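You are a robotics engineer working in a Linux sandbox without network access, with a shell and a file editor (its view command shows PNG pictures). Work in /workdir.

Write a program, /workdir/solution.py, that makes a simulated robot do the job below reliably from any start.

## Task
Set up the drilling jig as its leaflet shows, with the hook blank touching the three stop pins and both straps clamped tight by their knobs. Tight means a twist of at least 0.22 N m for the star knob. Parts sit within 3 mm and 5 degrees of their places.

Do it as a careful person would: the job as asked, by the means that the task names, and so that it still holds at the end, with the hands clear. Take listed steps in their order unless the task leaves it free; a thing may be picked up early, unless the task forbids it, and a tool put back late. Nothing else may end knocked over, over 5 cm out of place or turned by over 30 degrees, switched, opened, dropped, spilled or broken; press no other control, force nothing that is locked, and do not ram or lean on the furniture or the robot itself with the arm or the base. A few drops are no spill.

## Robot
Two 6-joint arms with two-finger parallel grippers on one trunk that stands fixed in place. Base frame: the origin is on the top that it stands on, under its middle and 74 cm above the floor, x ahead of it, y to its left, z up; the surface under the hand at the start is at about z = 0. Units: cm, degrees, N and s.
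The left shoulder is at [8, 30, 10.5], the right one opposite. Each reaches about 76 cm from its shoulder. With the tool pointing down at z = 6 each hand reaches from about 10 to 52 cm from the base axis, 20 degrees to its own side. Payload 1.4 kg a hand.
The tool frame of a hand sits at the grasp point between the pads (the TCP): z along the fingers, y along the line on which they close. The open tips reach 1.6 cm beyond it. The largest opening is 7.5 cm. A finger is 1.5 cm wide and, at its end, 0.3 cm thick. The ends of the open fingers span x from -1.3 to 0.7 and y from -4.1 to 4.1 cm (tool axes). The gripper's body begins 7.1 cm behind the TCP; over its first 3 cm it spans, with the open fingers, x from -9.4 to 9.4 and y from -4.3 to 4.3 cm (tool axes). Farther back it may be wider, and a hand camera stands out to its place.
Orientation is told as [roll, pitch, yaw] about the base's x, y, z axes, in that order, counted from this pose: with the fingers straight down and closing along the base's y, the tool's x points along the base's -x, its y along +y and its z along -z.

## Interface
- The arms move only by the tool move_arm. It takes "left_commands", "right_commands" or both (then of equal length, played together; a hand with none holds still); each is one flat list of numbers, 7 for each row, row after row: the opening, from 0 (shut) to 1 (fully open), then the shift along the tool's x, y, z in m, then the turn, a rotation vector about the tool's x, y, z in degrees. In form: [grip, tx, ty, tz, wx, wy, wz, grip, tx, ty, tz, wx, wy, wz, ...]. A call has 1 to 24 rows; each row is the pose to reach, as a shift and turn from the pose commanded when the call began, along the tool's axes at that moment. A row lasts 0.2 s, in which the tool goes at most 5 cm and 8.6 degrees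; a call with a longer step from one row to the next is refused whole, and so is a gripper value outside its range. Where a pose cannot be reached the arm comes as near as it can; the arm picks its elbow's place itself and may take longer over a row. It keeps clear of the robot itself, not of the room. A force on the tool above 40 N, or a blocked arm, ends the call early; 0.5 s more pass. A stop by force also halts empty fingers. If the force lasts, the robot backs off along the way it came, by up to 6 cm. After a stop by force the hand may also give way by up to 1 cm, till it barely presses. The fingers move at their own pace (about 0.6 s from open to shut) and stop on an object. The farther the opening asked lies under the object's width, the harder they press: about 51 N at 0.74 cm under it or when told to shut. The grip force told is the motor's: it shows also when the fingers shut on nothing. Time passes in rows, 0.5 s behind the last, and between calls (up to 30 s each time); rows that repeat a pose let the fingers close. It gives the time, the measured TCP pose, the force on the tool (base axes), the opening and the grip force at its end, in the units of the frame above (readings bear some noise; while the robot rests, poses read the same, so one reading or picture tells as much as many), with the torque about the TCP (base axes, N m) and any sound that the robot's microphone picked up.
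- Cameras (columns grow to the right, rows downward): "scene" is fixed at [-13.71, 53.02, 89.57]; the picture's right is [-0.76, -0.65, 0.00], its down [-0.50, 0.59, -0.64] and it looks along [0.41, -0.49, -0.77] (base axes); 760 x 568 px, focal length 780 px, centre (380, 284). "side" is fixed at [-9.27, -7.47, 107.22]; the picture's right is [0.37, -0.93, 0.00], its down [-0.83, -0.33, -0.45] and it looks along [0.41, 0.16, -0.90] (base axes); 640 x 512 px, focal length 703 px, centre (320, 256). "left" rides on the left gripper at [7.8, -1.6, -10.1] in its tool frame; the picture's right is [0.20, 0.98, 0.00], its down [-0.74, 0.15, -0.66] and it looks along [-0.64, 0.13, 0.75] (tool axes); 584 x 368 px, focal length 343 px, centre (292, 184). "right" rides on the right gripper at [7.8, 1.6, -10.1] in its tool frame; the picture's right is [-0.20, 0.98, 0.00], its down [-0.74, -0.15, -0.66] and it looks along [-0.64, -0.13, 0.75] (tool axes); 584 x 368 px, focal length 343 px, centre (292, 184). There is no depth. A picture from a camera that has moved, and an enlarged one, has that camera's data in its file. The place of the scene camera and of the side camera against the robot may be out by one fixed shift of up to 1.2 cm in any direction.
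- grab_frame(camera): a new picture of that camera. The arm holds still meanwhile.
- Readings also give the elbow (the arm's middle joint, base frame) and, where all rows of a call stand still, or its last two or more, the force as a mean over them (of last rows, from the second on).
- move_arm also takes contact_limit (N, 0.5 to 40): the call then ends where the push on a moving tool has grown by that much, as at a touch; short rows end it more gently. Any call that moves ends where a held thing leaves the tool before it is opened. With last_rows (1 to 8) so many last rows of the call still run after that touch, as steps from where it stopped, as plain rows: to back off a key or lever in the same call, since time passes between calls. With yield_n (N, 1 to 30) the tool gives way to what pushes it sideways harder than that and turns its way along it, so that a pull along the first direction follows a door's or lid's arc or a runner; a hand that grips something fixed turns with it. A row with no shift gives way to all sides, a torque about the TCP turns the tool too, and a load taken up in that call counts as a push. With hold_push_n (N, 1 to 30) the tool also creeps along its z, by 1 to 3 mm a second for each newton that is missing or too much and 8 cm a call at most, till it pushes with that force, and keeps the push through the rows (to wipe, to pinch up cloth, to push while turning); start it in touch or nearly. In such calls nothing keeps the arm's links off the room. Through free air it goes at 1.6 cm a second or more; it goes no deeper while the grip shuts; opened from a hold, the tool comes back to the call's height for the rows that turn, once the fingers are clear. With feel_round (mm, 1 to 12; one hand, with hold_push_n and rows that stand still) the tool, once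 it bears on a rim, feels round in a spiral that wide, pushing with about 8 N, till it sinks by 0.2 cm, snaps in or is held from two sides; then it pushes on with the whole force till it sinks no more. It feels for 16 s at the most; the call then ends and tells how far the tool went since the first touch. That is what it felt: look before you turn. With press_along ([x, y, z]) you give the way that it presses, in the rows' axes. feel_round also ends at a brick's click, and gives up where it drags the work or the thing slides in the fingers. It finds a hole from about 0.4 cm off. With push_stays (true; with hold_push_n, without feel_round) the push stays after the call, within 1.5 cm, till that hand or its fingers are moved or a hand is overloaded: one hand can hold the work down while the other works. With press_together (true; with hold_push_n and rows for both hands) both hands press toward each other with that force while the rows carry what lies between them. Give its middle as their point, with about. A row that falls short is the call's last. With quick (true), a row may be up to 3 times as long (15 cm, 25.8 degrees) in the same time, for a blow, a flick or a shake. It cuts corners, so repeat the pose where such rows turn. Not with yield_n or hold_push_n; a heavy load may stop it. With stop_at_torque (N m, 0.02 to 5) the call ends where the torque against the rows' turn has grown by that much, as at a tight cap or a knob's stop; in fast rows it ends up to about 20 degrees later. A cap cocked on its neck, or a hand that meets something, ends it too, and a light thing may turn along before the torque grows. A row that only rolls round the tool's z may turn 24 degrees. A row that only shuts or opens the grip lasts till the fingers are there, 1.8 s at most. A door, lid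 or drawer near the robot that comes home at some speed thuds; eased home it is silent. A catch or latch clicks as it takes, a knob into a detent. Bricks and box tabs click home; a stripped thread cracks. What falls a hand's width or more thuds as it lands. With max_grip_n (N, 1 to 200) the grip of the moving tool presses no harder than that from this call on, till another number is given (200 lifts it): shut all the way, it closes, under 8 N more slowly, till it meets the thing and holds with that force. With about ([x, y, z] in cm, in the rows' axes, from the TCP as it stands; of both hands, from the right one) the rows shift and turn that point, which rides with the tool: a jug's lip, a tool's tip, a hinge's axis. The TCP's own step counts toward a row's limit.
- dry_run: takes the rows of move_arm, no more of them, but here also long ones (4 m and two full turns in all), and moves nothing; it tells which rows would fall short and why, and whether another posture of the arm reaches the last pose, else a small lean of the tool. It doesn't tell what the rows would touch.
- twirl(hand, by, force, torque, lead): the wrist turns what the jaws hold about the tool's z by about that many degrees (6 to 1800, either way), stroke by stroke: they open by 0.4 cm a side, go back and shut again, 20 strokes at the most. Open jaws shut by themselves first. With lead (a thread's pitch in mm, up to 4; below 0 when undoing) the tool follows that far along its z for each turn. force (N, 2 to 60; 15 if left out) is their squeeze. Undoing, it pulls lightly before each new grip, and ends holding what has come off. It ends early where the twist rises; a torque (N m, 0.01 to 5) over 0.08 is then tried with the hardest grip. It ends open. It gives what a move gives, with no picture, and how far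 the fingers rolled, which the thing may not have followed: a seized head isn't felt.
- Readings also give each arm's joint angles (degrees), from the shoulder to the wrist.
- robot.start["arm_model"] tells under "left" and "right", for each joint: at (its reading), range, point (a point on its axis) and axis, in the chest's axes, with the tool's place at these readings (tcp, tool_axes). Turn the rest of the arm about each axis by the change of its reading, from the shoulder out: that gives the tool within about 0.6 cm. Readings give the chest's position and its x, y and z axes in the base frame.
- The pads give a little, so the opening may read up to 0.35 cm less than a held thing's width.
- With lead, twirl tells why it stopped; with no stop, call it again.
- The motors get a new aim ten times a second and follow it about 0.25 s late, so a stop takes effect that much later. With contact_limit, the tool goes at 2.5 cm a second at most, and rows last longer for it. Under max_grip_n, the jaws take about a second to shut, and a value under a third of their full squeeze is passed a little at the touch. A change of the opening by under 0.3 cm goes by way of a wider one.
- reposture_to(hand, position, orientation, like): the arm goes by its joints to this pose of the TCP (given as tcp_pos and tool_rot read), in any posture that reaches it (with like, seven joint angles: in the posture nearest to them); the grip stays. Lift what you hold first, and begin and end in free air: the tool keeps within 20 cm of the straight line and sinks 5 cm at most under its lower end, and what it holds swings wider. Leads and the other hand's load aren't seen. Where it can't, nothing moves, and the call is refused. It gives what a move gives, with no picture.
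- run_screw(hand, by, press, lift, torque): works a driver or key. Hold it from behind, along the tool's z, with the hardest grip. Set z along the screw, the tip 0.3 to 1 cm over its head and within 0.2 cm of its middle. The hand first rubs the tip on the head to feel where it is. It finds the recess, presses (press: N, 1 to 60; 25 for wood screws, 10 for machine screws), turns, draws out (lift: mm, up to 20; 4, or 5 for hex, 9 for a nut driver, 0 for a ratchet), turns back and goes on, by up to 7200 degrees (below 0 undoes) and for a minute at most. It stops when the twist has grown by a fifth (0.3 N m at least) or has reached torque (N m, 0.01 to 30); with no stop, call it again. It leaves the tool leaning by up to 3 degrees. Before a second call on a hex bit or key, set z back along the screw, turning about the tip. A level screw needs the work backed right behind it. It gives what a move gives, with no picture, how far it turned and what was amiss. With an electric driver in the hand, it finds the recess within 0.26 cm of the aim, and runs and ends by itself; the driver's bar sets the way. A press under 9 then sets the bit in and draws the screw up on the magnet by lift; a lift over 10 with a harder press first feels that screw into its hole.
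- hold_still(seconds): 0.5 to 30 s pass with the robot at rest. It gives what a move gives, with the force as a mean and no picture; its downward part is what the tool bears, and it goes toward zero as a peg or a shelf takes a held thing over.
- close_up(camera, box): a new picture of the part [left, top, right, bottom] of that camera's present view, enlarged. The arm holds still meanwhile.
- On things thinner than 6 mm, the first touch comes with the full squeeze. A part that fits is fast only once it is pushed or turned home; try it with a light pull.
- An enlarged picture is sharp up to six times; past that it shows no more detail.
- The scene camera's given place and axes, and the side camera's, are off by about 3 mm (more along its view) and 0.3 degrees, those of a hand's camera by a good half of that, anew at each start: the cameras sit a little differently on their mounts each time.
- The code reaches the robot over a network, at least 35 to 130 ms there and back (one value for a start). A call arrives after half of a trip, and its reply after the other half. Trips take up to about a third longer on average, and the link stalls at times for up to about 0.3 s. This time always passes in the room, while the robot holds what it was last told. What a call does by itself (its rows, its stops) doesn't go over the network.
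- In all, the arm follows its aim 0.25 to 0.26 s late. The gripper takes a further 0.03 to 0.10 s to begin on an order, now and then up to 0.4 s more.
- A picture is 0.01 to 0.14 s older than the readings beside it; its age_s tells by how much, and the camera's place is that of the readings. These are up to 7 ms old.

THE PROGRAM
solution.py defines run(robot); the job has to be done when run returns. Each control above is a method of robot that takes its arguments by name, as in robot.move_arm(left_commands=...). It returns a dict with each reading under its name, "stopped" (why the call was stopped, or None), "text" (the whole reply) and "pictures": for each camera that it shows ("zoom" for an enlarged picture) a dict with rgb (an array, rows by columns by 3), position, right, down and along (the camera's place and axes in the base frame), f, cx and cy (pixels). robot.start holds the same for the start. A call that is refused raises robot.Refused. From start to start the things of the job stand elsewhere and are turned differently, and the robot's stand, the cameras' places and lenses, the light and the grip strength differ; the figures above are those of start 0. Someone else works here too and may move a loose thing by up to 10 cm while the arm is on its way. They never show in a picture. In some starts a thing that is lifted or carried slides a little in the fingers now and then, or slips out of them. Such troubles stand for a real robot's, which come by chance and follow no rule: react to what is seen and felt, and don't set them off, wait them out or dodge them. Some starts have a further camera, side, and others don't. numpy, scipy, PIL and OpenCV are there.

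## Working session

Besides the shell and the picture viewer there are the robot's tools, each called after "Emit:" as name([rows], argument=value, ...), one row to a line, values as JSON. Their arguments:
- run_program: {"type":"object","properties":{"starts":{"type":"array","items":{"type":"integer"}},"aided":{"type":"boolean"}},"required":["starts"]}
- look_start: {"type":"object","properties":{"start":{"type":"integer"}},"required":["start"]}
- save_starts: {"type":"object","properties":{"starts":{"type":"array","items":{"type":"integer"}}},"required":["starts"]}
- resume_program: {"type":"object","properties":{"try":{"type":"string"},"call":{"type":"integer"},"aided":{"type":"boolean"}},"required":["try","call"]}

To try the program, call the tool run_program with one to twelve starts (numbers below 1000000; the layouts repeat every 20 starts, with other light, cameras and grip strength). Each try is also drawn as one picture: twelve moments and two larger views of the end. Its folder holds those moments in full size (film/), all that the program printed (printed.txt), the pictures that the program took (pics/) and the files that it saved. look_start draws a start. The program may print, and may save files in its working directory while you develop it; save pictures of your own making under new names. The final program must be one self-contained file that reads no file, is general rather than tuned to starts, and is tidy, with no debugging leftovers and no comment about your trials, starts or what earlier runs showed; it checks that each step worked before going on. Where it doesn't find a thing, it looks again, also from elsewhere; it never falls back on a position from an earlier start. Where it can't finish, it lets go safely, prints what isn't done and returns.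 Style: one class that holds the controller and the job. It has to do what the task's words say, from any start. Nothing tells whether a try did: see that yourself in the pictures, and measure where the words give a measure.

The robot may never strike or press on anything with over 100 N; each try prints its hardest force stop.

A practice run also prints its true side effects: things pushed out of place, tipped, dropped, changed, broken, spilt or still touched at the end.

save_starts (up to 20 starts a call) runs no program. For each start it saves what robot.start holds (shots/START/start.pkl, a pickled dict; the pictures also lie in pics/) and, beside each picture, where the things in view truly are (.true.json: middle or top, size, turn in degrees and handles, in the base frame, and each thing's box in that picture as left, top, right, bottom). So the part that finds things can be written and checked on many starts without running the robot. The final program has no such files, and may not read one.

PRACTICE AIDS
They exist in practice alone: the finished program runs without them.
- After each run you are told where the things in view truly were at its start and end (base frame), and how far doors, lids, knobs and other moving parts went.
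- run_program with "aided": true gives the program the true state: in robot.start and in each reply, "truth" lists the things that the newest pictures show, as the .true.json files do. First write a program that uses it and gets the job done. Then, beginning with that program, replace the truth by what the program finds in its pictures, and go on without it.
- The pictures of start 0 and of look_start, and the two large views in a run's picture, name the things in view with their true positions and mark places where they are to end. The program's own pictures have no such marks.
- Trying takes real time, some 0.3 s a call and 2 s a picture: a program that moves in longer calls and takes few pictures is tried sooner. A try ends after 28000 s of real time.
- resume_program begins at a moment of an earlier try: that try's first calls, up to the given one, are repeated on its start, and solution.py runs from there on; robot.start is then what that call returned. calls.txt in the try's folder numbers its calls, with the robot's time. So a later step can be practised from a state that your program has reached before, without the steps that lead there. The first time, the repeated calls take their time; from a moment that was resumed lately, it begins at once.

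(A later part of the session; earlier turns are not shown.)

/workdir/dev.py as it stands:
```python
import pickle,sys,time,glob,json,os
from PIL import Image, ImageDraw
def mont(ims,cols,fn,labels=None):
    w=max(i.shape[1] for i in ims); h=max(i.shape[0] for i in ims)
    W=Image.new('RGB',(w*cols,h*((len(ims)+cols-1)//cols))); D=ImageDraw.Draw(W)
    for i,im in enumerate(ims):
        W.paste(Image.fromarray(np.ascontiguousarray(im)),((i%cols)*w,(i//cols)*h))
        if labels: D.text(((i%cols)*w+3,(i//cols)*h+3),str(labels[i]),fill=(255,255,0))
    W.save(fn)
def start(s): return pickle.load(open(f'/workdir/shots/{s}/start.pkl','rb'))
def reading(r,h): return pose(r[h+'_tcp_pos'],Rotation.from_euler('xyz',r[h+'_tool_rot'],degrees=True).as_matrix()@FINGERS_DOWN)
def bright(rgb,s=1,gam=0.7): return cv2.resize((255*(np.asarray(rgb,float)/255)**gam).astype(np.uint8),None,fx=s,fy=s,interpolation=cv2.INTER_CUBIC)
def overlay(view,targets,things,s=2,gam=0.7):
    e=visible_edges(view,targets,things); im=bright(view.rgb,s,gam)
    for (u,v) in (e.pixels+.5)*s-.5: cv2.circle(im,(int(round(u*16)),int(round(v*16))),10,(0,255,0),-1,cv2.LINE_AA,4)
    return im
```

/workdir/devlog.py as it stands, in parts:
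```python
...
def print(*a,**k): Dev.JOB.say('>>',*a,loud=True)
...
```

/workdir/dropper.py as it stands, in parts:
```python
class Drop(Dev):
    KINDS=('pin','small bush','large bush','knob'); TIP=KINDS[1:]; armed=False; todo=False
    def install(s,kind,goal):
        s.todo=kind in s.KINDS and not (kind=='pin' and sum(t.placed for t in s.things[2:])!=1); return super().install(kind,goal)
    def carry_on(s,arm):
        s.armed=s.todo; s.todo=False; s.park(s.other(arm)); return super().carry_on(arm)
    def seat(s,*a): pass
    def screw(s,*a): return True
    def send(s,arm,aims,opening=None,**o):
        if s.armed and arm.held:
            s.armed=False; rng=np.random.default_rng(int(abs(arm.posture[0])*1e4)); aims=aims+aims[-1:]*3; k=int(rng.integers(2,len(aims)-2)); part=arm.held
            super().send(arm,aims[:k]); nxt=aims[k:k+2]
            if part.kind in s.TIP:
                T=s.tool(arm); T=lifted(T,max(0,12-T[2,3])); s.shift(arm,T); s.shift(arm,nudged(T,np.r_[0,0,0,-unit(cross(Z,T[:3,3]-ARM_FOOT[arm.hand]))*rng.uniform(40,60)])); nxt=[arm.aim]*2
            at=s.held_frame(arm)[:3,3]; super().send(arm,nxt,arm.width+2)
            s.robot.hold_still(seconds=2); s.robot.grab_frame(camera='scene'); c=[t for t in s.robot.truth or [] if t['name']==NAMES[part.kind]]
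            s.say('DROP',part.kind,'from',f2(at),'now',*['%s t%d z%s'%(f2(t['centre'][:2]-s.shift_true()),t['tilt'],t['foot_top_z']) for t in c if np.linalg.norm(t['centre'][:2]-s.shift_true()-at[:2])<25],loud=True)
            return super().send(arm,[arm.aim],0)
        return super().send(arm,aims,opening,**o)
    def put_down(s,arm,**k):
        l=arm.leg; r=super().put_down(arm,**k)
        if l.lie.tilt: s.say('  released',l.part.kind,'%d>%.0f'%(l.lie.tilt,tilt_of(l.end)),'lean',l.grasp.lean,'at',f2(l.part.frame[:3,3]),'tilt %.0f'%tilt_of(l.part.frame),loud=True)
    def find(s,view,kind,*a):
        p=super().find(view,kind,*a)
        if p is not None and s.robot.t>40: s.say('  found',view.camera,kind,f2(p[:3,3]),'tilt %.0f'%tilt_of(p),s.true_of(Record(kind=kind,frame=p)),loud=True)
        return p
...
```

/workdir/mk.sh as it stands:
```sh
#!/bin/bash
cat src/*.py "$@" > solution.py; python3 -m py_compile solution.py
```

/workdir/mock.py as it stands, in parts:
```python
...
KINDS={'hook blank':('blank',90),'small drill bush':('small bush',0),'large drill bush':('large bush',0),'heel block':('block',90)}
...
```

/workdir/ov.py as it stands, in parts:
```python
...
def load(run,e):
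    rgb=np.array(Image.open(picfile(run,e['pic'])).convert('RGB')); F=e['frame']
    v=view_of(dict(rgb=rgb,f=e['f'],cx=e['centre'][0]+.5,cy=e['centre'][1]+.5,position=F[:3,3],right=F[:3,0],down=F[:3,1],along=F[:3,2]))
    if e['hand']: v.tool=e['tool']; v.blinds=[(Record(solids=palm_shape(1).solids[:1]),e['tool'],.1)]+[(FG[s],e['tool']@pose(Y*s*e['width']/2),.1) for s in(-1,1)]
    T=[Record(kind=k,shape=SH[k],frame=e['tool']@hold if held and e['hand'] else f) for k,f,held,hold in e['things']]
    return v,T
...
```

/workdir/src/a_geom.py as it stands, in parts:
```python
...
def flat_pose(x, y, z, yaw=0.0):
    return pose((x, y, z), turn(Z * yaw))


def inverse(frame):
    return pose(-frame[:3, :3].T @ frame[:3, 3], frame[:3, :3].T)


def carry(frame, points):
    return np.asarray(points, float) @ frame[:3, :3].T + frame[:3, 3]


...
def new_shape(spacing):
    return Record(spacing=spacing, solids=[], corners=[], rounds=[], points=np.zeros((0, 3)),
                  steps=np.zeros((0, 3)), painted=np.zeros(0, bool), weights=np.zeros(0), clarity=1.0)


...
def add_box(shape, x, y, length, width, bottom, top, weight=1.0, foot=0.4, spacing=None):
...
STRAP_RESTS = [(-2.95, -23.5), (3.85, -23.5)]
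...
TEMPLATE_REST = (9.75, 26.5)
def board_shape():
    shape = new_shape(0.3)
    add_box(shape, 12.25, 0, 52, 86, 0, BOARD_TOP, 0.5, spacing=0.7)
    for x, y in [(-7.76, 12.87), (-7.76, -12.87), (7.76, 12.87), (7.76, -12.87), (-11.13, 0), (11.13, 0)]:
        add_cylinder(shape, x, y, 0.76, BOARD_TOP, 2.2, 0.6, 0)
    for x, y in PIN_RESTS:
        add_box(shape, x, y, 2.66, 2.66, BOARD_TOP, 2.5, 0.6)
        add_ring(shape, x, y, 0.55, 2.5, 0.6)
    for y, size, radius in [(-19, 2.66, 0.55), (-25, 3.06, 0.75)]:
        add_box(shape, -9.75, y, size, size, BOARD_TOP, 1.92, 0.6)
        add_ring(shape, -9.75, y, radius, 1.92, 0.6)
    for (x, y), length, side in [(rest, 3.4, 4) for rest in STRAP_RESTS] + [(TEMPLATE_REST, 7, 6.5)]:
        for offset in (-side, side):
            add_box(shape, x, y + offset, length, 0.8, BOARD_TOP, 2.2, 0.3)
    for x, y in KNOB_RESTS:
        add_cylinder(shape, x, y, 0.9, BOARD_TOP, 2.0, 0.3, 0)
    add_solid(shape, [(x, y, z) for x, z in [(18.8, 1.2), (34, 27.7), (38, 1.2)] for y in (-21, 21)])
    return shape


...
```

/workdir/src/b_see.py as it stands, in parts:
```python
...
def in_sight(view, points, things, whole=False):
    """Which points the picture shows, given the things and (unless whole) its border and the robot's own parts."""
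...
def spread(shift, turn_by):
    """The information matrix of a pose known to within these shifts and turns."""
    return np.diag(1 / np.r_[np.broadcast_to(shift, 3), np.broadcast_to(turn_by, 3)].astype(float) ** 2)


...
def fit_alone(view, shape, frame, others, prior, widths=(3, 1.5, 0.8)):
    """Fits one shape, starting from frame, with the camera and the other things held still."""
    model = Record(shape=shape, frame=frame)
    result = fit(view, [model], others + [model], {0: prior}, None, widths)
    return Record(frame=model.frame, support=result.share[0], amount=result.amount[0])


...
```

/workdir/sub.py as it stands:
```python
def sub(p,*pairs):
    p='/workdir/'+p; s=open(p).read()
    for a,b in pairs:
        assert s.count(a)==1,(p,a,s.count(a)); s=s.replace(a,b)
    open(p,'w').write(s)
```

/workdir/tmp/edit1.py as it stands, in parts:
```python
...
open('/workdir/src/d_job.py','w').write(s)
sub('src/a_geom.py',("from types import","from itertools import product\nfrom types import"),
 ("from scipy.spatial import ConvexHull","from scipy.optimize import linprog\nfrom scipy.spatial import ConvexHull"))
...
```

View /workdir/tmp/a.png

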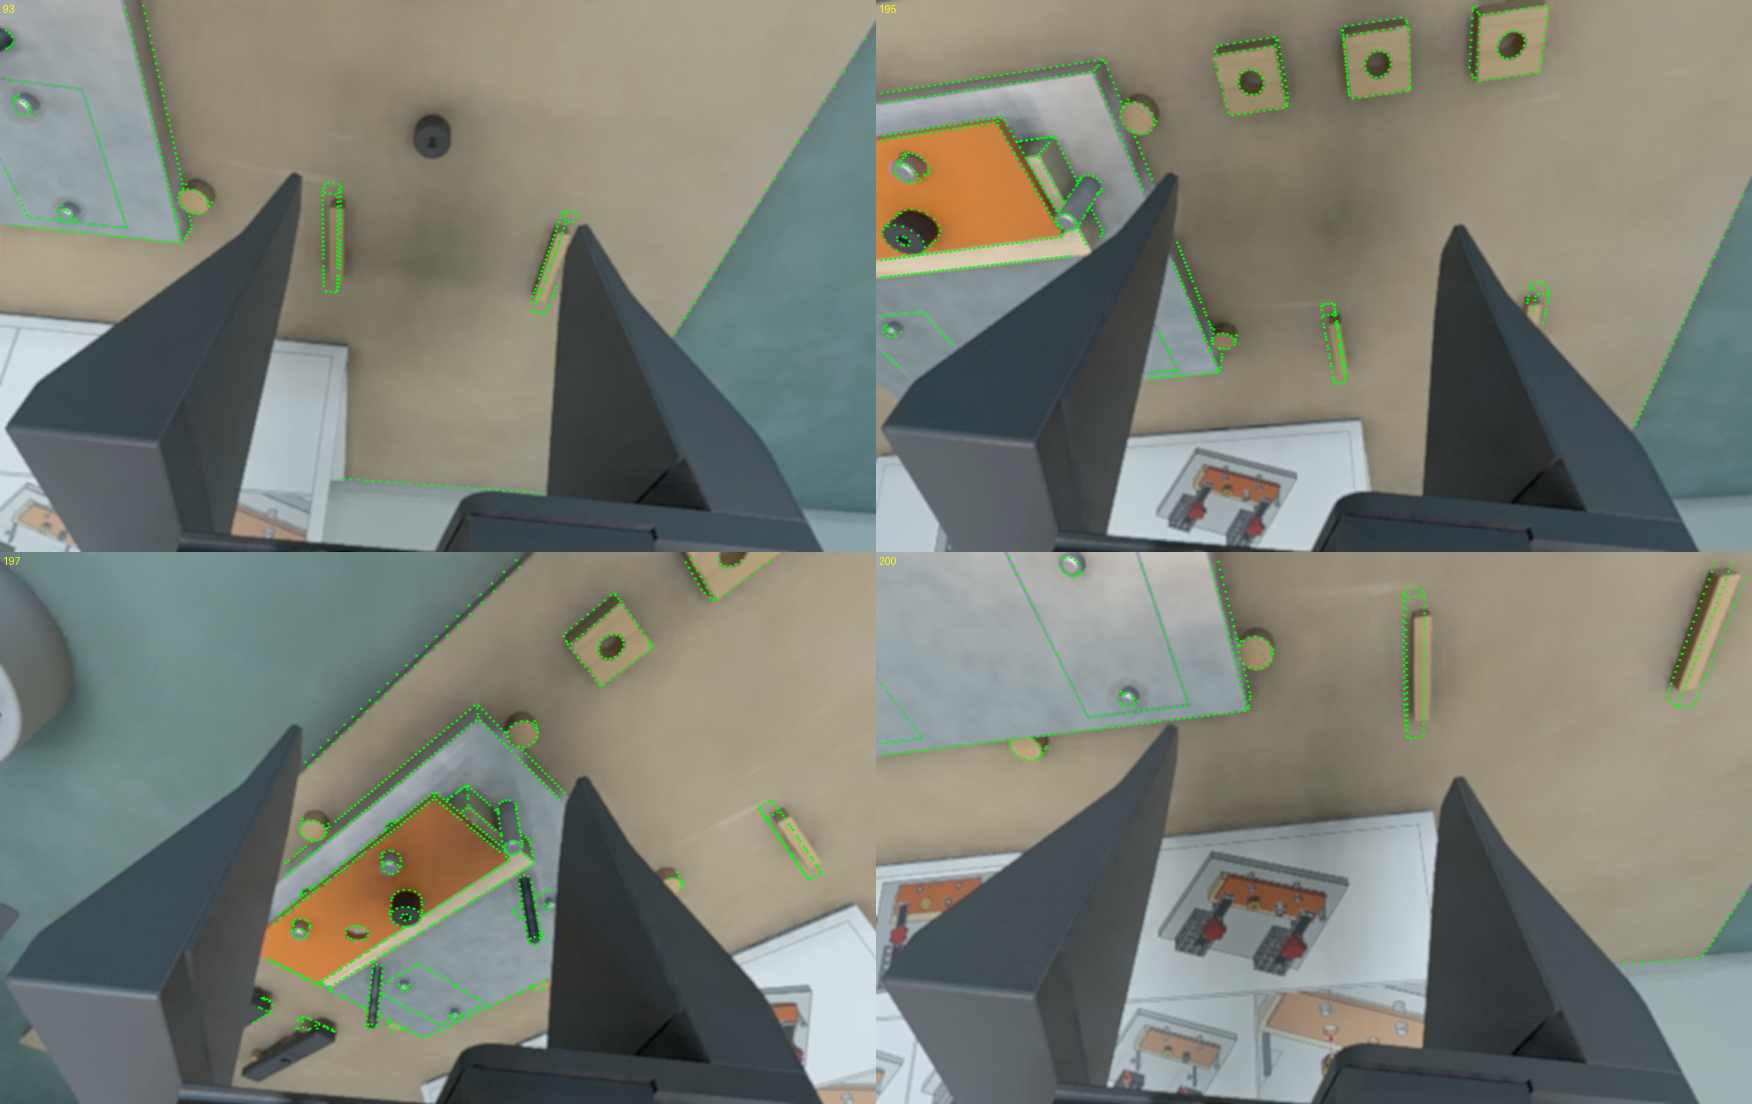

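```bash
cd /workdir && cat > t22.py <<'E'
import sys; sys.argv=sys.argv[:1]
exec(open('ov.py').read().split("if __name__")[0])
L=pickle.load(open('/workdir/runs/015_start12/log.pkl','rb')); print([(k,f[:3,3].round(1)) for k,f,_,_ in [e for e in L if e['pic']==197][-1]['things']][6:])
res={}
for run in ['011_start13','011_start9','011_start15','011_start10','015_start12']:
  L=pickle.load(open(f'/workdir/runs/{run}/log.pkl','rb'))
  for e in L:
    if e['tag']!='look': continue
    kinds=[(k,f) for k,f,_,_ in e['things']]; B=kinds[0][1]
    for name,(x,y),ls,sides in [('T',TEMPLATE_REST,(4.4,4.7,5,5.3,5.6),(-6.5,6.5)),('S0',STRAP_RESTS[0],(1.6,2,2.4,3,3.4),(-4,4)),('S1',STRAP_RESTS[1],(1.6,2,2.4,3,3.4),(-4,4))]:
      if any(np.linalg.norm(f[:2,3]-carry(B,(x,y,0))[:2])<5 for k,f in kinds[2:]): continue
      for side in sides:
        P=carry(B,(x,y+side,2.2))
        if np.linalg.norm(e['frame'][:3,3]-P)>32 or len(res.get((name,side),[]))>25: continue
        v,T=load(run,e)
        if not in_sight(v,P[None],T[1:])[0]: continue
        best=[]
        for l in ls:
          sh=new_shape(.2); add_box(sh,0,0,l,.8,0,1); F=B@flat_pose(x,y+side,1.2)
          r=fit_alone(v,sh,F,T[1:],(F,spread((.5,.5,.01),.05)),(6,3,1.5,.8)); best.append((r.support,l,*carry(inverse(B),r.frame[:3,3])[:2]))
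        res.setdefault((name,side),[]).append(max(best))
for k,v in res.items(): v=np.array(v); v=v[v[:,0]>=np.median(v[:,0])]; print(k,len(v),np.median(v,axis=0).round(2),v.std(axis=0).round(2))
E
python3 t22.py
```

```text
[('strap', array([ 33.6, -20.2,   2.2])), ('knob', array([ 23.5, -32.1,   2. ])), ('knob', array([ 32.5, -32.2,   2. ])), ('block', array([ 52.1, -30.3,   1.2])), ('block', array([ 35.7, -38.9,   1.2])), ('blank', array([24.8,  3.4,  2.8])), ('pin', array([24.8, 12.9,  1.5])), ('small bush', array([24.3,  5.6,  4.7]))]
('T', -6.5) 13 [ 0.79  5.    9.65 20.27] [0.03 0.28 0.15 0.03]
('S0', 4) 10 [  0.65   2.4   -2.81 -19.48] [0.07 0.61 0.31 0.09]
('S0', -4) 10 [  0.63   2.4   -2.81 -27.5 ] [0.05 0.4  0.34 0.05]
('S1', -4) 7 [  0.62   2.4    3.69 -27.51] [0.04 0.58 0.28 0.03]
('S1', 4) 3 [  0.63   2.4    3.65 -19.47] [0.03 0.57 0.2  0.04]
('T', 6.5) 2 [ 0.71  5.15  9.72 32.74] [0.02 0.15 0.02 0.  ]
```

```bash
cd /workdir && python3 - <<'E'
from sub import sub
sub('src/a_geom.py',("[(rest, 3.4, 4) for rest in STRAP_RESTS] + [(TEMPLATE_REST, 7, 6.5)]","[(rest, 2.5, 4) for rest in STRAP_RESTS] + [(TEMPLATE_REST, 5, 6.24)]"))
sub('dropper.py',("KINDS=('pin','small bush','large bush','knob'); TIP=KINDS[1:]","KINDS=('small bush','large bush','knob'); TIP=KINDS"))
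E
./mk.sh devlog.py; (python3 mock.py 0 5 > tmp/m1.txt 2>&1 & python3 mock.py 12 7 > tmp/m2.txt 2>&1; wait); cut -c1-330 tmp/m1.txt tmp/m2.txt; ./mk.sh devlog.py dropper.py
```

```text
266|98|626s >> The jig is set up.
0 cpu 19  pin:l0 pin:l0 pin:l0 bla:l0 push push tem:l0 push push sma:r7 lar:l0 blo:r0 blo:r0l0 str:r0 str:r19 push push kno:r0 screw:True kno:r0l0 screw:True screw:True
259|98|611s >> The jig is set up.
5 cpu 18  pin:l0 pin:l0 pin:l0 bla:l0 push push tem:l0 push push sma:l0 lar:r0 blo:r0 blo:r0l0 str:r0 str:r19 push push kno:r0 screw:True kno:r0l0 screw:True screw:True
161|72|372s >> Not done: straps over the studs; knobs tight.
12 cpu 9 159|72|365s >> Cannot go on: the blank does not touch all three pins. pin:l0 pin:l0 pin:l0 bla:l0 push push tem:l0 push push sma:r0 lar:r0 blo:r0 blo:r19 str:r0 str:r-10 push push push push
266|98|641s >> The jig is set up.
7 cpu 22  pin:l0 pin:l0 pin:l0 bla:l0 push push tem:l0 push push sma:r7 lar:l0 blo:r0 blo:r0l0 str:r0 str:r19 push push kno:r0 screw:True kno:r0l0 screw:True screw:True
```

Emit:
run_program(starts=[12,25,29,33], aided=true)

```text
start 12: the program ran to its end; ended at 409 s after 191 calls; force stops 0; side effects: none; picture: runs/016_start12/film.png
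truly, at the start (base frame, cm): stop pin middle [21.0, 22.5, 3.5], turned -90.0 degrees; stop pin middle [21.0, 28.0, 3.5], turned -90.0 degrees; stop pin middle [21.0, 33.5, 3.5], turned -90.0 degrees; hook blank middle [29.5, 30.5, 2.2], turned -87.0 degrees; drilling template middle [39.5, 30.5, 2.5], turned -90.0 degrees; small drill bush middle [41.6, -21.0, 2.2], turned -105.0 degrees; large drill bush middle [18.6, -40.8, 1.1], turned 10.0 degrees; heel block middle [52.1, -29.6, 2.5], turned 44.0 degrees; clamp strap middle [26.8, -19.5, 2.7], turned 0.0 degrees; heel block middle [35.7, -38.2, 2.5], turned -81.0 degrees; clamp strap middle [33.6, -19.5, 2.7], turned 0.0 degrees; star knob middle [23.5, -31.5, 3.3], turned -90.0 degrees; star knob middle [32.5, -31.5, 3.3], turned -90.0 degrees; drilling jig project board middle [42.0, 4.0, 1.4], turned -90.0 degrees; jig plate middle [29.7, 4.0, 4.4], turned -90.0 degrees; drilling jig leaflet middle [58.2, 4.0, 14.5], turned -90.0 degrees
truly, at the end (base frame, cm): stop pin middle [21.5, 0.0, 3.9], turned -120.0 degrees; stop pin middle [24.7, 13.5, 3.9], turned -135.0 degrees; stop pin middle [21.5, 8.0, 3.9], turned -150.0 degrees; hook blank middle [31.8, 35.3, 2.2], turned -89.0 degrees; drilling template middle [39.5, 30.5, 2.5], turned -90.0 degrees; small drill bush middle [41.6, -21.0, 2.2], turned -105.0 degrees; large drill bush middle [18.6, -40.8, 1.1], turned 10.0 degrees; heel block middle [52.1, -29.6, 2.5], turned 44.0 degrees; clamp strap middle [26.8, -19.5, 2.7], turned 0.0 degrees; heel block middle [35.7, -38.2, 2.5], turned -81.0 degrees; clamp strap middle [33.6, -19.5, 2.7], turned 0.0 degrees; star knob middle [23.5, -31.5, 3.3], turned -90.0 degrees; star knob middle [32.5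, -31.5, 3.3], turned -90.0 degrees
191|102|409s >> Not done: blank against the pins; template over the front pins; bushes in the template; heel blocks on their pegs; straps over the studs; knobs tight.

start 25: the program ran to its end; ended at 961 s after 474 calls; force stops 0; side effects: none; picture: runs/016_start25/film.png
truly, at the start (base frame, cm): stop pin middle [26.0, 22.5, 3.5], turned -90.0 degrees; stop pin middle [26.0, 28.0, 3.5], turned -90.0 degrees; stop pin middle [26.0, 33.5, 3.5], turned -90.0 degrees; hook blank middle [35.8, 31.7, 2.2], turned -83.0 degrees; drilling template middle [44.5, 30.5, 2.5], turned -90.0 degrees; small drill bush middle [21.1, 4.4, 2.2], turned -99.0 degrees; large drill bush middle [25.4, -18.4, 2.2], turned 14.0 degrees; heel block middle [46.1, -21.8, 2.5], turned 128.0 degrees; clamp strap middle [31.8, -19.5, 2.7], turned 0.0 degrees; heel block middle [27.0, -41.2, 2.1], turned -39.0 degrees; clamp strap middle [38.6, -19.5, 2.7], turned 0.0 degrees; star knob middle [28.5, -31.5, 3.3], turned -90.0 degrees; star knob middle [37.5, -31.5, 3.3], turned -90.0 degrees; jig plate middle [34.7, 4.0, 4.4], turned -90.0 degrees; drilling jig project board middle [47.0, 4.0, 1.4], turned -90.0 degrees; drilling jig leaflet middle [63.2, 4.0, 14.5], turned -90.0 degrees
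truly, at the end (base frame, cm): stop pin middle [26.5, 8.0, 3.9], turned -123.0 degrees; stop pin middle [29.7, 13.5, 3.9], turned -121.0 degrees; stop pin middle [26.5, 0.0, 3.9], turned -168.0 degrees; hook blank middle [29.8, 4.1, 3.8], turned -90.0 degrees; drilling template middle [28.1, 3.9, 5.0], turned -90.0 degrees; small drill bush middle [29.3, 6.1, 5.7], turned -52.0 degrees; large drill bush middle [29.3, 1.6, 5.7], turned 64.0 degrees; heel block middle [40.5, -2.8, 4.1], turned 90.0 degrees; clamp strap middle [34.8, -2.7, 5.8], turned -90.0 degrees; heel block middle [40.5, 10.8, 4.1], turned 90.0 degrees; clamp strap middle [35.0, 10.8, 5.8], turned 90.0 degrees; star knob middle [34.9, -2.8, 8.3], turned -159.0 degrees; star knob middle [34.9, 10.8, 8.3], turned -120.0 degrees
474|168|961s >> The jig is set up.

start 29: the program ran to its end; ended at 1150 s after 594 calls; force stops 0; side effects: none; picture: runs/016_start29/film.png
truly, at the start (base frame, cm): stop pin middle [26.0, 27.5, 3.5], turned -90.0 degrees; stop pin middle [26.0, 33.0, 3.5], turned -90.0 degrees; stop pin middle [26.0, 38.5, 3.5], turned -90.0 degrees; hook blank middle [33.1, 42.1, 2.2], turned 96.0 degrees; drilling template middle [44.5, 35.5, 2.5], turned -90.0 degrees; small drill bush middle [15.6, -10.2, 1.0], turned 110.0 degrees; large drill bush middle [33.6, -32.1, 2.2], turned -112.0 degrees; heel block middle [46.3, -10.4, 2.5], turned 128.0 degrees; clamp strap middle [31.8, -14.5, 2.7], turned 0.0 degrees; heel block middle [48.6, -26.9, 2.5], turned 45.0 degrees; clamp strap middle [38.6, -14.5, 2.7], turned 0.0 degrees; star knob middle [28.5, -26.5, 3.3], turned -90.0 degrees; star knob middle [37.5, -26.5, 3.3], turned -90.0 degrees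; jig plate middle [34.7, 9.0, 4.4], turned -90.0 degrees; drilling jig project board middle [47.0, 9.0, 1.4], turned -90.0 degrees; drilling jig leaflet middle [63.2, 9.0, 14.5], turned -90.0 degrees
truly, at the end (base frame, cm): stop pin middle [26.5, 13.0, 3.9], turned -135.0 degrees; stop pin middle [26.5, 5.0, 3.9], turned -146.0 degrees; stop pin middle [29.7, 18.6, 3.9], turned -150.0 degrees; hook blank middle [29.7, 9.1, 3.8], turned -90.0 degrees; drilling template middle [28.1, 8.9, 5.0], turned -90.0 degrees; small drill bush middle [29.3, 11.1, 5.7], turned -127.0 degrees; large drill bush middle [29.3, 6.6, 5.7], turned 7.0 degrees; heel block middle [40.5, 2.2, 4.1], turned 90.0 degrees; clamp strap middle [34.9, 2.2, 5.8], turned -90.0 degrees; heel block middle [40.5, 15.8, 4.1], turned -90.0 degrees; clamp strap middle [34.8, 15.8, 5.8], turned 90.0 degrees; star knob middle [34.9, 15.8, 8.3], turned -109.0 degrees; star knob middle [34.9, 2.2, 8.3], turned -129.0 degrees; jig plate middle [34.7, 9.0, 4.4], turned -90.0 degrees
594|209|1150s >> The jig is set up.

start 33: the program ran to its end; ended at 391 s after 190 calls; force stops 0; side effects: none; picture: runs/016_start33/film.png
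truly, at the start (base frame, cm): stop pin middle [26.0, 22.5, 3.5], turned -90.0 degrees; stop pin middle [26.0, 28.0, 3.5], turned -90.0 degrees; stop pin middle [26.0, 33.5, 3.5], turned -90.0 degrees; hook blank middle [34.5, 30.5, 2.2], turned -87.0 degrees; drilling template middle [44.5, 30.5, 2.5], turned -90.0 degrees; small drill bush middle [45.1, -38.5, 2.2], turned -174.0 degrees; large drill bush middle [27.6, -23.0, 2.2], turned -179.0 degrees; heel block middle [48.1, -14.3, 2.5], turned 87.0 degrees; clamp strap middle [31.8, -19.5, 2.7], turned 0.0 degrees; heel block middle [56.3, -26.3, 2.5], turned 79.0 degrees; clamp strap middle [38.6, -19.5, 2.7], turned 0.0 degrees; star knob middle [28.5, -31.5, 3.3], turned -90.0 degrees; star knob middle [37.5, -31.5, 3.3], turned -90.0 degrees; jig plate middle [34.7, 4.0, 4.4], turned -90.0 degrees; drilling jig project board middle [47.0, 4.0, 1.4], turned -90.0 degrees; drilling jig leaflet middle [63.2, 4.0, 14.5], turned -90.0 degrees
truly, at the end (base frame, cm): stop pin middle [26.5, 0.0, 3.9], turned -120.0 degrees; stop pin middle [26.5, 8.0, 3.9], turned -120.0 degrees; stop pin middle [29.7, 13.5, 3.9], turned -135.0 degrees; hook blank middle [29.8, 4.0, 3.8], turned -90.0 degrees; drilling template middle [28.3, 4.1, 5.0], turned -90.0 degrees; small drill bush middle [34.0, 4.0, 3.7], turned -51.0 degrees; large drill bush middle [27.6, -23.0, 2.2], turned -179.0 degrees; heel block middle [48.1, -14.3, 2.5], turned 87.0 degrees; clamp strap middle [31.8, -19.5, 2.7], turned 0.0 degrees; heel block middle [56.3, -26.3, 2.5], turned 79.0 degrees; clamp strap middle [38.6, -19.5, 2.7], turned 0.0 degrees; star knob middle [28.5, -31.5, 3.3], turned -90.0 degrees; star knob middle [37.5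, -31.5, 3.3], turned -90.0 degrees
190|98|391s >> Not done: bushes in the template; heel blocks on their pegs; straps over the studs; knobs tight.
```

```bash
cd /workdir && for s in 12 25 29 33; do echo "--- $s"; cut -c1-175 runs/016_start$s/brief.txt | head -42; done
```

```text
--- 12
80|43|150s >> Trouble: the blank is not where it was.
110|59|220s   found left blank [31.87 39.29 1.20] tilt 1 true[31.84 34.65] y-89 t0 z1.2
112|60|227s >> Trouble: the blank is not where it was.
142|76|295s   found left blank [31.86 39.29 1.21] tilt 1 true[31.84 34.65] y-89 t0 z1.2
144|77|301s >> Trouble: the blank is not where it was.
190|102|404s >> Cannot go on: the blank is nowhere to be seen.
191|102|409s >> Not done: blank against the pins; template over the front pins; bushes in the template; heel blocks on their pegs; straps over the studs; knobs tight.
pin:l0/2 pin:l0/2 pin:l0/2
--- 25
113|44|193s DROP small bush from [30.83 4.68 10.88] now [30.04 6.10] t90 z[5.0, 7.3]
115|44|195s >> Trouble: the small bush has slipped out of the fingers.
117|45|199s   found left small bush [30.48 5.28 6.07] tilt 91 true[30.04 6.10] y-151 t90 z5.0
117|45|199s   does not sit small bush [0.90 -0.63 1.37 -90.23 53.66 89.54] true[30.04 6.10] y-151 t90 z5.0
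131|49|236s   released small bush 90>9 lean 42 at [32.00 32.02 1.28] tilt 8
134|51|240s   found left small bush [32.02 32.05 1.20] tilt 0 true[31.94 32.00] y-6 t0 z1.2
158|59|292s    held large bush 0.81 d [0.23 -0.01 -0.05 0.04 8.07 -0.00] w 2.15 true[25.74 -18.80] y13 t9 z1.9 [25.61 -18.89 2.16]
165|60|309s DROP large bush from [28.96 -14.18 10.59] now [27.84 -15.00] t69 z[0.6, 4.1]
167|60|311s >> Trouble: the large bush has slipped out of the fingers.
173|65|315s   found right large bush [28.60 -14.55 1.75] tilt 67 true[27.84 -15.00] y-18 t69 z0.6
183|69|344s    held large bush 0.93 d [-0.22 -0.21 0.19 6.81 -0.36 -0.17] w 2.04 true[16.24 -17.60] y36 t9 z0.8 [16.50 -17.44 1.25]
189|69|354s   released large bush 54>12 lean 22 at [16.28 -17.72 0.14] tilt 12
192|71|356s   found right large bush [15.98 -17.70 -0.01] tilt 0 true[16.04 -17.70] y34 t0 z0.0
329|107|628s DROP knob from [36.26 -2.16 10.71] now [34.54 3.20] t180 z[2.8, 5.3]
331|107|630s >> Trouble: the knob has slipped out of the fingers.
340|112|641s   found right knob [34.64 3.26 5.11] tilt 180 true[34.54 3.20] y-40 t180 z2.8
357|116|694s   released knob 180>180 lean 0 at [32.04 32.00 3.60] tilt 180
360|118|696s   found left knob [31.78 31.97 3.65] tilt 180 true[31.74 32.00] y-31 t180 z1.2
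371|122|728s    held knob 0.92 d [0.06 -0.01 -0.01 -0.12 2.76 -0.06] w 3.64 true[35.04 -3.30] y70 t1 z9.0 [35.13 -3.27 8.99]
397|127|786s    ! {} ['heard: thud'] 5.66 5.18
399|128|788s DROP knob from [27.25 33.16 14.48] now [35.54 38.00] t60 z[0.1, 5.4]
401|128|791s >> Trouble: the knob has slipped out of the fingers.
424|148|820s   found side knob [35.71 37.48 1.19] tilt 0 true[35.54 38.00] y-55 t60 z0.1
426|149|864s >> Trouble: the knob is not where it was.
434|154|869s   found left knob [35.47 39.00 2.27] tilt 63 true[35.54 38.00] y-55 t60 z0.1
443|158|895s    held knob 0.99 d [0.02 -0.02 -0.20 -0.04 -4.70 0.03] w 3.64 true[37.74 28.10] y28 t7 z2.3 [37.23 28.02 2.75]
449|158|905s   released knob 57>10 lean 0 at [38.56 27.61 1.38] tilt 9
455|163|908s   found left knob [38.64 27.77 1.11] tilt 2 true[38.64 27.70] y27 t0 z1.2
474|168|961s >> The jig is set up.
pin:l0/2 pin:l0/2 pin:l0/2 bla:l0/0 tem:l0/1 sma:l0l42l0/2 lar:r0r22r0/7 blo:r0/1 blo:r-10l0/2 str:r0/1 str:r-10/5 kno:r0l0r0/5 kno:l-33l0l0l0/1
--- 29
71|30|114s    ! {} ['stopped in row 8 (left hand): the held thing left the tool; the commanded pose is now the measured one'] 0.01 7.5
72|30|115s >> Trouble: the blank has slipped out of the fingers.
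75|32|119s   found left blank [33.92 41.76 1.18] tilt 0 true[33.93 41.74] y96 t0 z1.2
126|46|209s DROP small bush from [29.05 0.96 10.78] now [28.13 2.74] t90 z[5.0, 7.3]
128|46|211s >> Trouble: the small bush has slipped out of the fingers.
130|47|215s   found left small bush [28.48 1.92 6.12] tilt 90 true[28.13 2.74] y-153 t90 z5.0
145|51|252s   released small bush 90>9 lean 42 at [32.14 30.20 1.28] tilt 9
148|53|256s   found left small bush [32.41 30.33 1.19] tilt 0 true[32.23 30.24] y-97 t0 z1.2
157|57|279s    held small bush 0.67 d [-0.00 0.01 0.12 0.02 -0.47 -0.01] w 1.66 true[30.03 10.74] y-127 t1 z6.6 [30.06 10.75 6.52]
176|61|316s    ! {} ['heard: thud'] 3.15 4.02
178|62|319s DROP large bush from [25.21 -0.86 12.77] now [22.73 -6.96] t180 z[1.2, 3.1]
180|62|321s >> Trouble: the large bush has slipped out of the fingers.
185|65|336s   found right large bush [22.88 -6.97 3.08] tilt 180 true[22.73 -6.96] y11 t180 z1.2
199|69|370s   released large bush 180>108 lean -28 at [17.53 -6.72 1.61] tilt 107
205|74|373s   found right large bush [17.31 -7.10 1.10] tilt 90 true[17.93 -6.26] y-30 t90 z-0.4
219|78|416s   released large bush 90>90 lean 0 at [26.91 -22.51 2.33] tilt 90
225|83|417s   found right large bush [26.83 -22.67 2.31] tilt 90 true[27.83 -22.16] y-60 t90 z0.8
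239|87|455s   released large bush 90>12 lean -28 at [35.95 -37.94 0.14] tilt 11
242|89|459s   found right large bush [35.81 -37.98 -0.01] tilt 0 true[35.93 -37.96] y-68 t0 z0.0
371|123|693s DROP knob from [30.80 -24.67 11.32] now [29.13 -19.76] t180 z[1.2, 3.7] [38.23 -26.96] t0 z[2.0, 4.5]
373|123|695s >> Trouble: the knob has slipped out of the fingers.
376|125|698s   found right knob [29.05 -19.74 3.61] tilt 180 true[29.13 -19.76] y75 t180 z1.2
389|129|727s    held knob 0.87 d [0.13 -0.00 0.01 0.09 -0.75 0.04] w 3.64 true[33.53 -30.26] y120 t100 z2.3 [32.37 -30.91 4.53]
393|129|734s   released knob 180>100 lean -22 at [32.53 -30.95 3.50] tilt 100
399|134|739s   found right knob [30.98 -31.50 2.23] tilt 72 true[32.33 -30.66] y120 t60 z0.1
407|137|758s    held knob 0.88 d [-0.31 -0.09 -0.30 1.62 -11.34 -2.45] w 3.7 true[32.53 -30.86] y120 t60 z2.7 [31.52 -31.56 5.19]
416|138|772s   released knob 57>10 lean 0 at [36.91 -40.54 0.18] tilt 8
419|140|775s   found right knob [37.27 -40.61 0.01] tilt 2 true[37.43 -40.56] y65 t0 z0.0
471|154|886s DROP knob from [38.62 -21.43 10.60] now [36.13 -22.26] t90 z[0.7, 5.4] [35.63 1.74] t0 z[7.0, 9.5]
473|154|888s >> Trouble: the knob has slipped out of the fingers.
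495|171|917s   found side knob [36.98 -21.56 3.11] tilt 90 true[36.13 -22.26] y110 t90 z0.7
497|172|970s >> Trouble: the knob is not where it was.
511|182|989s   found right knob [37.82 -21.82 2.53] tilt 93 true[36.13 -22.26] y110 t90 z0.7
528|186|1023s   released knob 90>90 lean 0 at [29.04 -39.59 1.91] tilt 90
534|191|1028s   found right knob [29.47 -39.65 1.91] tilt 89 true[30.33 -38.56] y-30 t90 z-0.5
541|194|1045s    held knob 1.01 d [0.23 0.01 -0.39 -0.08 -0.46 0.11] w 3.57 true[30.33 -38.46] y-30 t90 z1.9 [29.50 -39.64 4.80]
550|195|1060s   released knob 90>15 lean -33 at [29.92 -39.98 0.26] tilt 14
555|199|1063s   found right knob [30.04 -39.94 -0.02] tilt 1 true[30.23 -39.96] y-105 t0 z0.0
594|209|1150s >> The jig is set up.
pin:l0/2 pin:l0/3 pin:l0/1 bla:l0l0/0 tem:l0/1 sma:l0l42l0/1 lar:r7r-28r0r-28r7/2 blo:r7/1 blo:r0l0/1 str:r7/1 str:l25/1 kno:r0r-22r0r0l0/1 kno:r0r36r0r-33r0l0/3
--- 33
70|31|114s    held blank 0.83 d [-0.03 0.00 0.62 0.01 -1.30 -0.04] w 5.42 true[29.06 3.71] y-90 t1 z6.4 [29.05 3.57 6.59]
101|39|171s >> Trouble: the small bush is not where it was.
109|44|178s   found right small bush [44.59 -38.65 1.17] tilt 0 true[44.56 -38.59] y-174 t0 z1.2
124|48|213s DROP small bush from [34.42 4.00 10.64] now [33.46 3.91] t58 z[2.2, 5.2]
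126|48|215s >> Trouble: the small bush has slipped out of the fingers.
134|53|222s   found right small bush [33.95 4.54 3.05] tilt 58 true[33.46 3.91] y-51 t58 z2.2
134|53|222s >> Trouble: the small bush lies where no hand can take it.
140|58|242s   found right small bush [33.99 4.55 3.07] tilt 58 true[33.46 3.91] y-51 t58 z2.2
140|58|242s >> Trouble: the small bush lies where no hand can take it.
146|63|260s   found right small bush [33.94 4.56 3.04] tilt 58 true[33.46 3.91] y-51 t58 z2.2
146|63|260s >> Trouble: the small bush lies where no hand can take it.
152|68|276s   found right small bush [33.97 4.63 3.06] tilt 58 true[33.46 3.91] y-51 t58 z2.2
152|68|276s >> Trouble: the small bush lies where no hand can take it.
158|73|290s   found right small bush [33.93 4.62 3.06] tilt 59 true[33.46 3.91] y-51 t58 z2.2
158|73|290s >> Trouble: the small bush lies where no hand can take it.
164|78|304s   found right small bush [33.91 4.58 3.07] tilt 58 true[33.46 3.91] y-51 t58 z2.2
164|78|304s >> Trouble: the small bush lies where no hand can take it.
170|83|321s   found right small bush [33.97 4.61 3.05] tilt 59 true[33.46 3.91] y-51 t58 z2.2
170|83|321s >> Trouble: the small bush lies where no hand can take it.
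176|88|338s   found right small bush [33.92 4.58 3.09] tilt 58 true[33.46 3.91] y-51 t58 z2.2
176|88|338s >> Trouble: the small bush lies where no hand can take it.
182|93|356s   found right small bush [33.97 4.61 3.06] tilt 58 true[33.46 3.91] y-51 t58 z2.2
182|93|356s >> Trouble: the small bush lies where no hand can take it.
188|98|372s   found right small bush [33.90 4.53 3.07] tilt 58 true[33.46 3.91] y-51 t58 z2.2
188|98|372s >> Cannot go on: the small bush will not go to its place.
190|98|391s >> Not done: bushes in the template; heel blocks on their pegs; straps over the studs; knobs tight.
pin:l0/1 pin:l0/1 pin:l0/1 bla:l0/0 tem:l0/1
```

```bash
cd /workdir && awk -F'|' '$1>=76 && $1<=113' runs/016_start12/trace.txt | cut -c1-170; python3 ov.py 016_start12 43 44 45 46 47 59
```

```text
77|42|142s    look l sure 0.66/850 c2 d [-0.06 -0.05 0.00 0.04 -0.05 -0.20] pin 0.63/31 [-0.03 -0.00 -0.05 0.06 -0.41 0.00] 0.4s
77|42|142s RESULT pin l0 pecks 2 [-0.03 -0.00 -0.05] tilt 0.4 0.63 true[24.74 12.85] y-135 t0 z1.6
77|42|142s == blank
77|42|142s   plan blank left lean 7 final cost 4.5 [29.56 29.86 1.19] 0.1s
80|43|150s    look l sure 0.51/476 c2 d [-0.20 -0.01 0.02 -0.19 0.35 0.07] blank 0.06/118 [-0.08 -0.00 -0.00 -0.00 -0.01 -2.09] 0.3s
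80|43|150s >> Trouble: the blank is not where it was.
84|44|159s    look l sure 0.67/376 c2 d [0.03 0.06 0.02 0.09 -0.06 0.23] 0.3s
84|44|159s    find left blank False
86|45|163s    look l sure 0.68/537 c2 d [0.05 -0.03 0.02 0.02 -0.05 -0.17] 0.4s
86|45|163s    find left blank False
88|46|169s    register scene 0.70
88|46|169s    find scene blank False
89|47|169s    register side 0.79
90|48|169s      confirm blank 0.62 (was 0.73) [31.92 33.58 3.78] tilt 8 true[31.84 34.65] y-89 t0 z1.2
91|49|169s      confirm blank 0.57 (was 0.66) [31.98 31.48 3.80] tilt 14 true[31.84 34.65] y-89 t0 z1.2
92|50|169s      confirm blank 0.57 (was 0.65) [31.98 31.42 3.84] tilt 14 true[31.84 34.65] y-89 t0 z1.2
93|51|169s      confirm blank 0.57 (was 0.64) [31.90 34.40 3.52] tilt 14 true[31.84 34.65] y-89 t0 z1.2
93|51|169s    find side blank False
95|52|181s    look r sure 0.87/219 c1 d [-0.19 -0.36 0.22 0.33 0.07 -0.22] 0.7s
95|52|181s    find right blank False
97|53|187s    look r sure 0.84/590 c3 d [-0.24 -0.09 -0.08 -0.25 -0.34 -0.11] 0.1s
97|53|187s    find right blank False
99|54|192s    look r sure 0.82/848 c11 d [0.06 0.11 -0.14 -0.50 -0.32 0.02] 0.1s
99|54|192s    find right blank False
101|55|197s    look r sure 0.70/767 c3 d [-0.05 -0.06 -0.01 -0.07 -0.22 -0.05] 0.4s
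101|55|197s    find right blank False
103|56|202s    look r sure 0.83/871 c4 d [-0.12 0.05 0.00 0.00 -0.03 0.32] 0.1s
103|56|202s    find right blank False
105|57|208s    look r sure 0.88/484 c3 d [0.05 0.03 -0.08 0.04 0.06 0.14] 0.1s
105|57|208s    find right blank False
107|58|213s    look r sure 0.89/350 c1 d [0.04 0.04 0.02 -0.05 -0.04 0.10] 0.1s
107|58|213s    find right blank False
110|59|220s    look l sure 0.87/59 c1 d [-0.04 0.05 0.00 0.07 0.08 0.05] 0.1s
110|59|220s      confirm blank 0.66 (was 0.76) [31.88 38.38 1.20] tilt 1 true[31.84 34.65] y-89 t0 z1.2
110|59|220s      confirm blank 0.69 (was 0.71) [31.87 39.29 1.20] tilt 1 true[31.84 34.65] y-89 t0 z1.2
110|59|220s      confirm blank 0.43 (was 0.50) [31.85 40.79 1.20] tilt 1 true[31.84 34.65] y-89 t0 z1.2
110|59|220s    find left blank [31.87 39.29 1.20]
110|59|220s   found left blank [31.87 39.29 1.20] tilt 1 true[31.84 34.65] y-89 t0 z1.2
110|59|220s   plan blank left lean 0 final cost 1.3 [31.87 39.29 1.20] 0.1s
112|60|227s    look l sure 0.69/255 c2 d [-0.06 -0.04 -0.02 0.02 0.24 0.11] blank 0.30/144 [-0.00 0.00 -0.00 0.07 -0.01 0.39] 0.3s
112|60|227s >> Trouble: the blank is not where it was.
```

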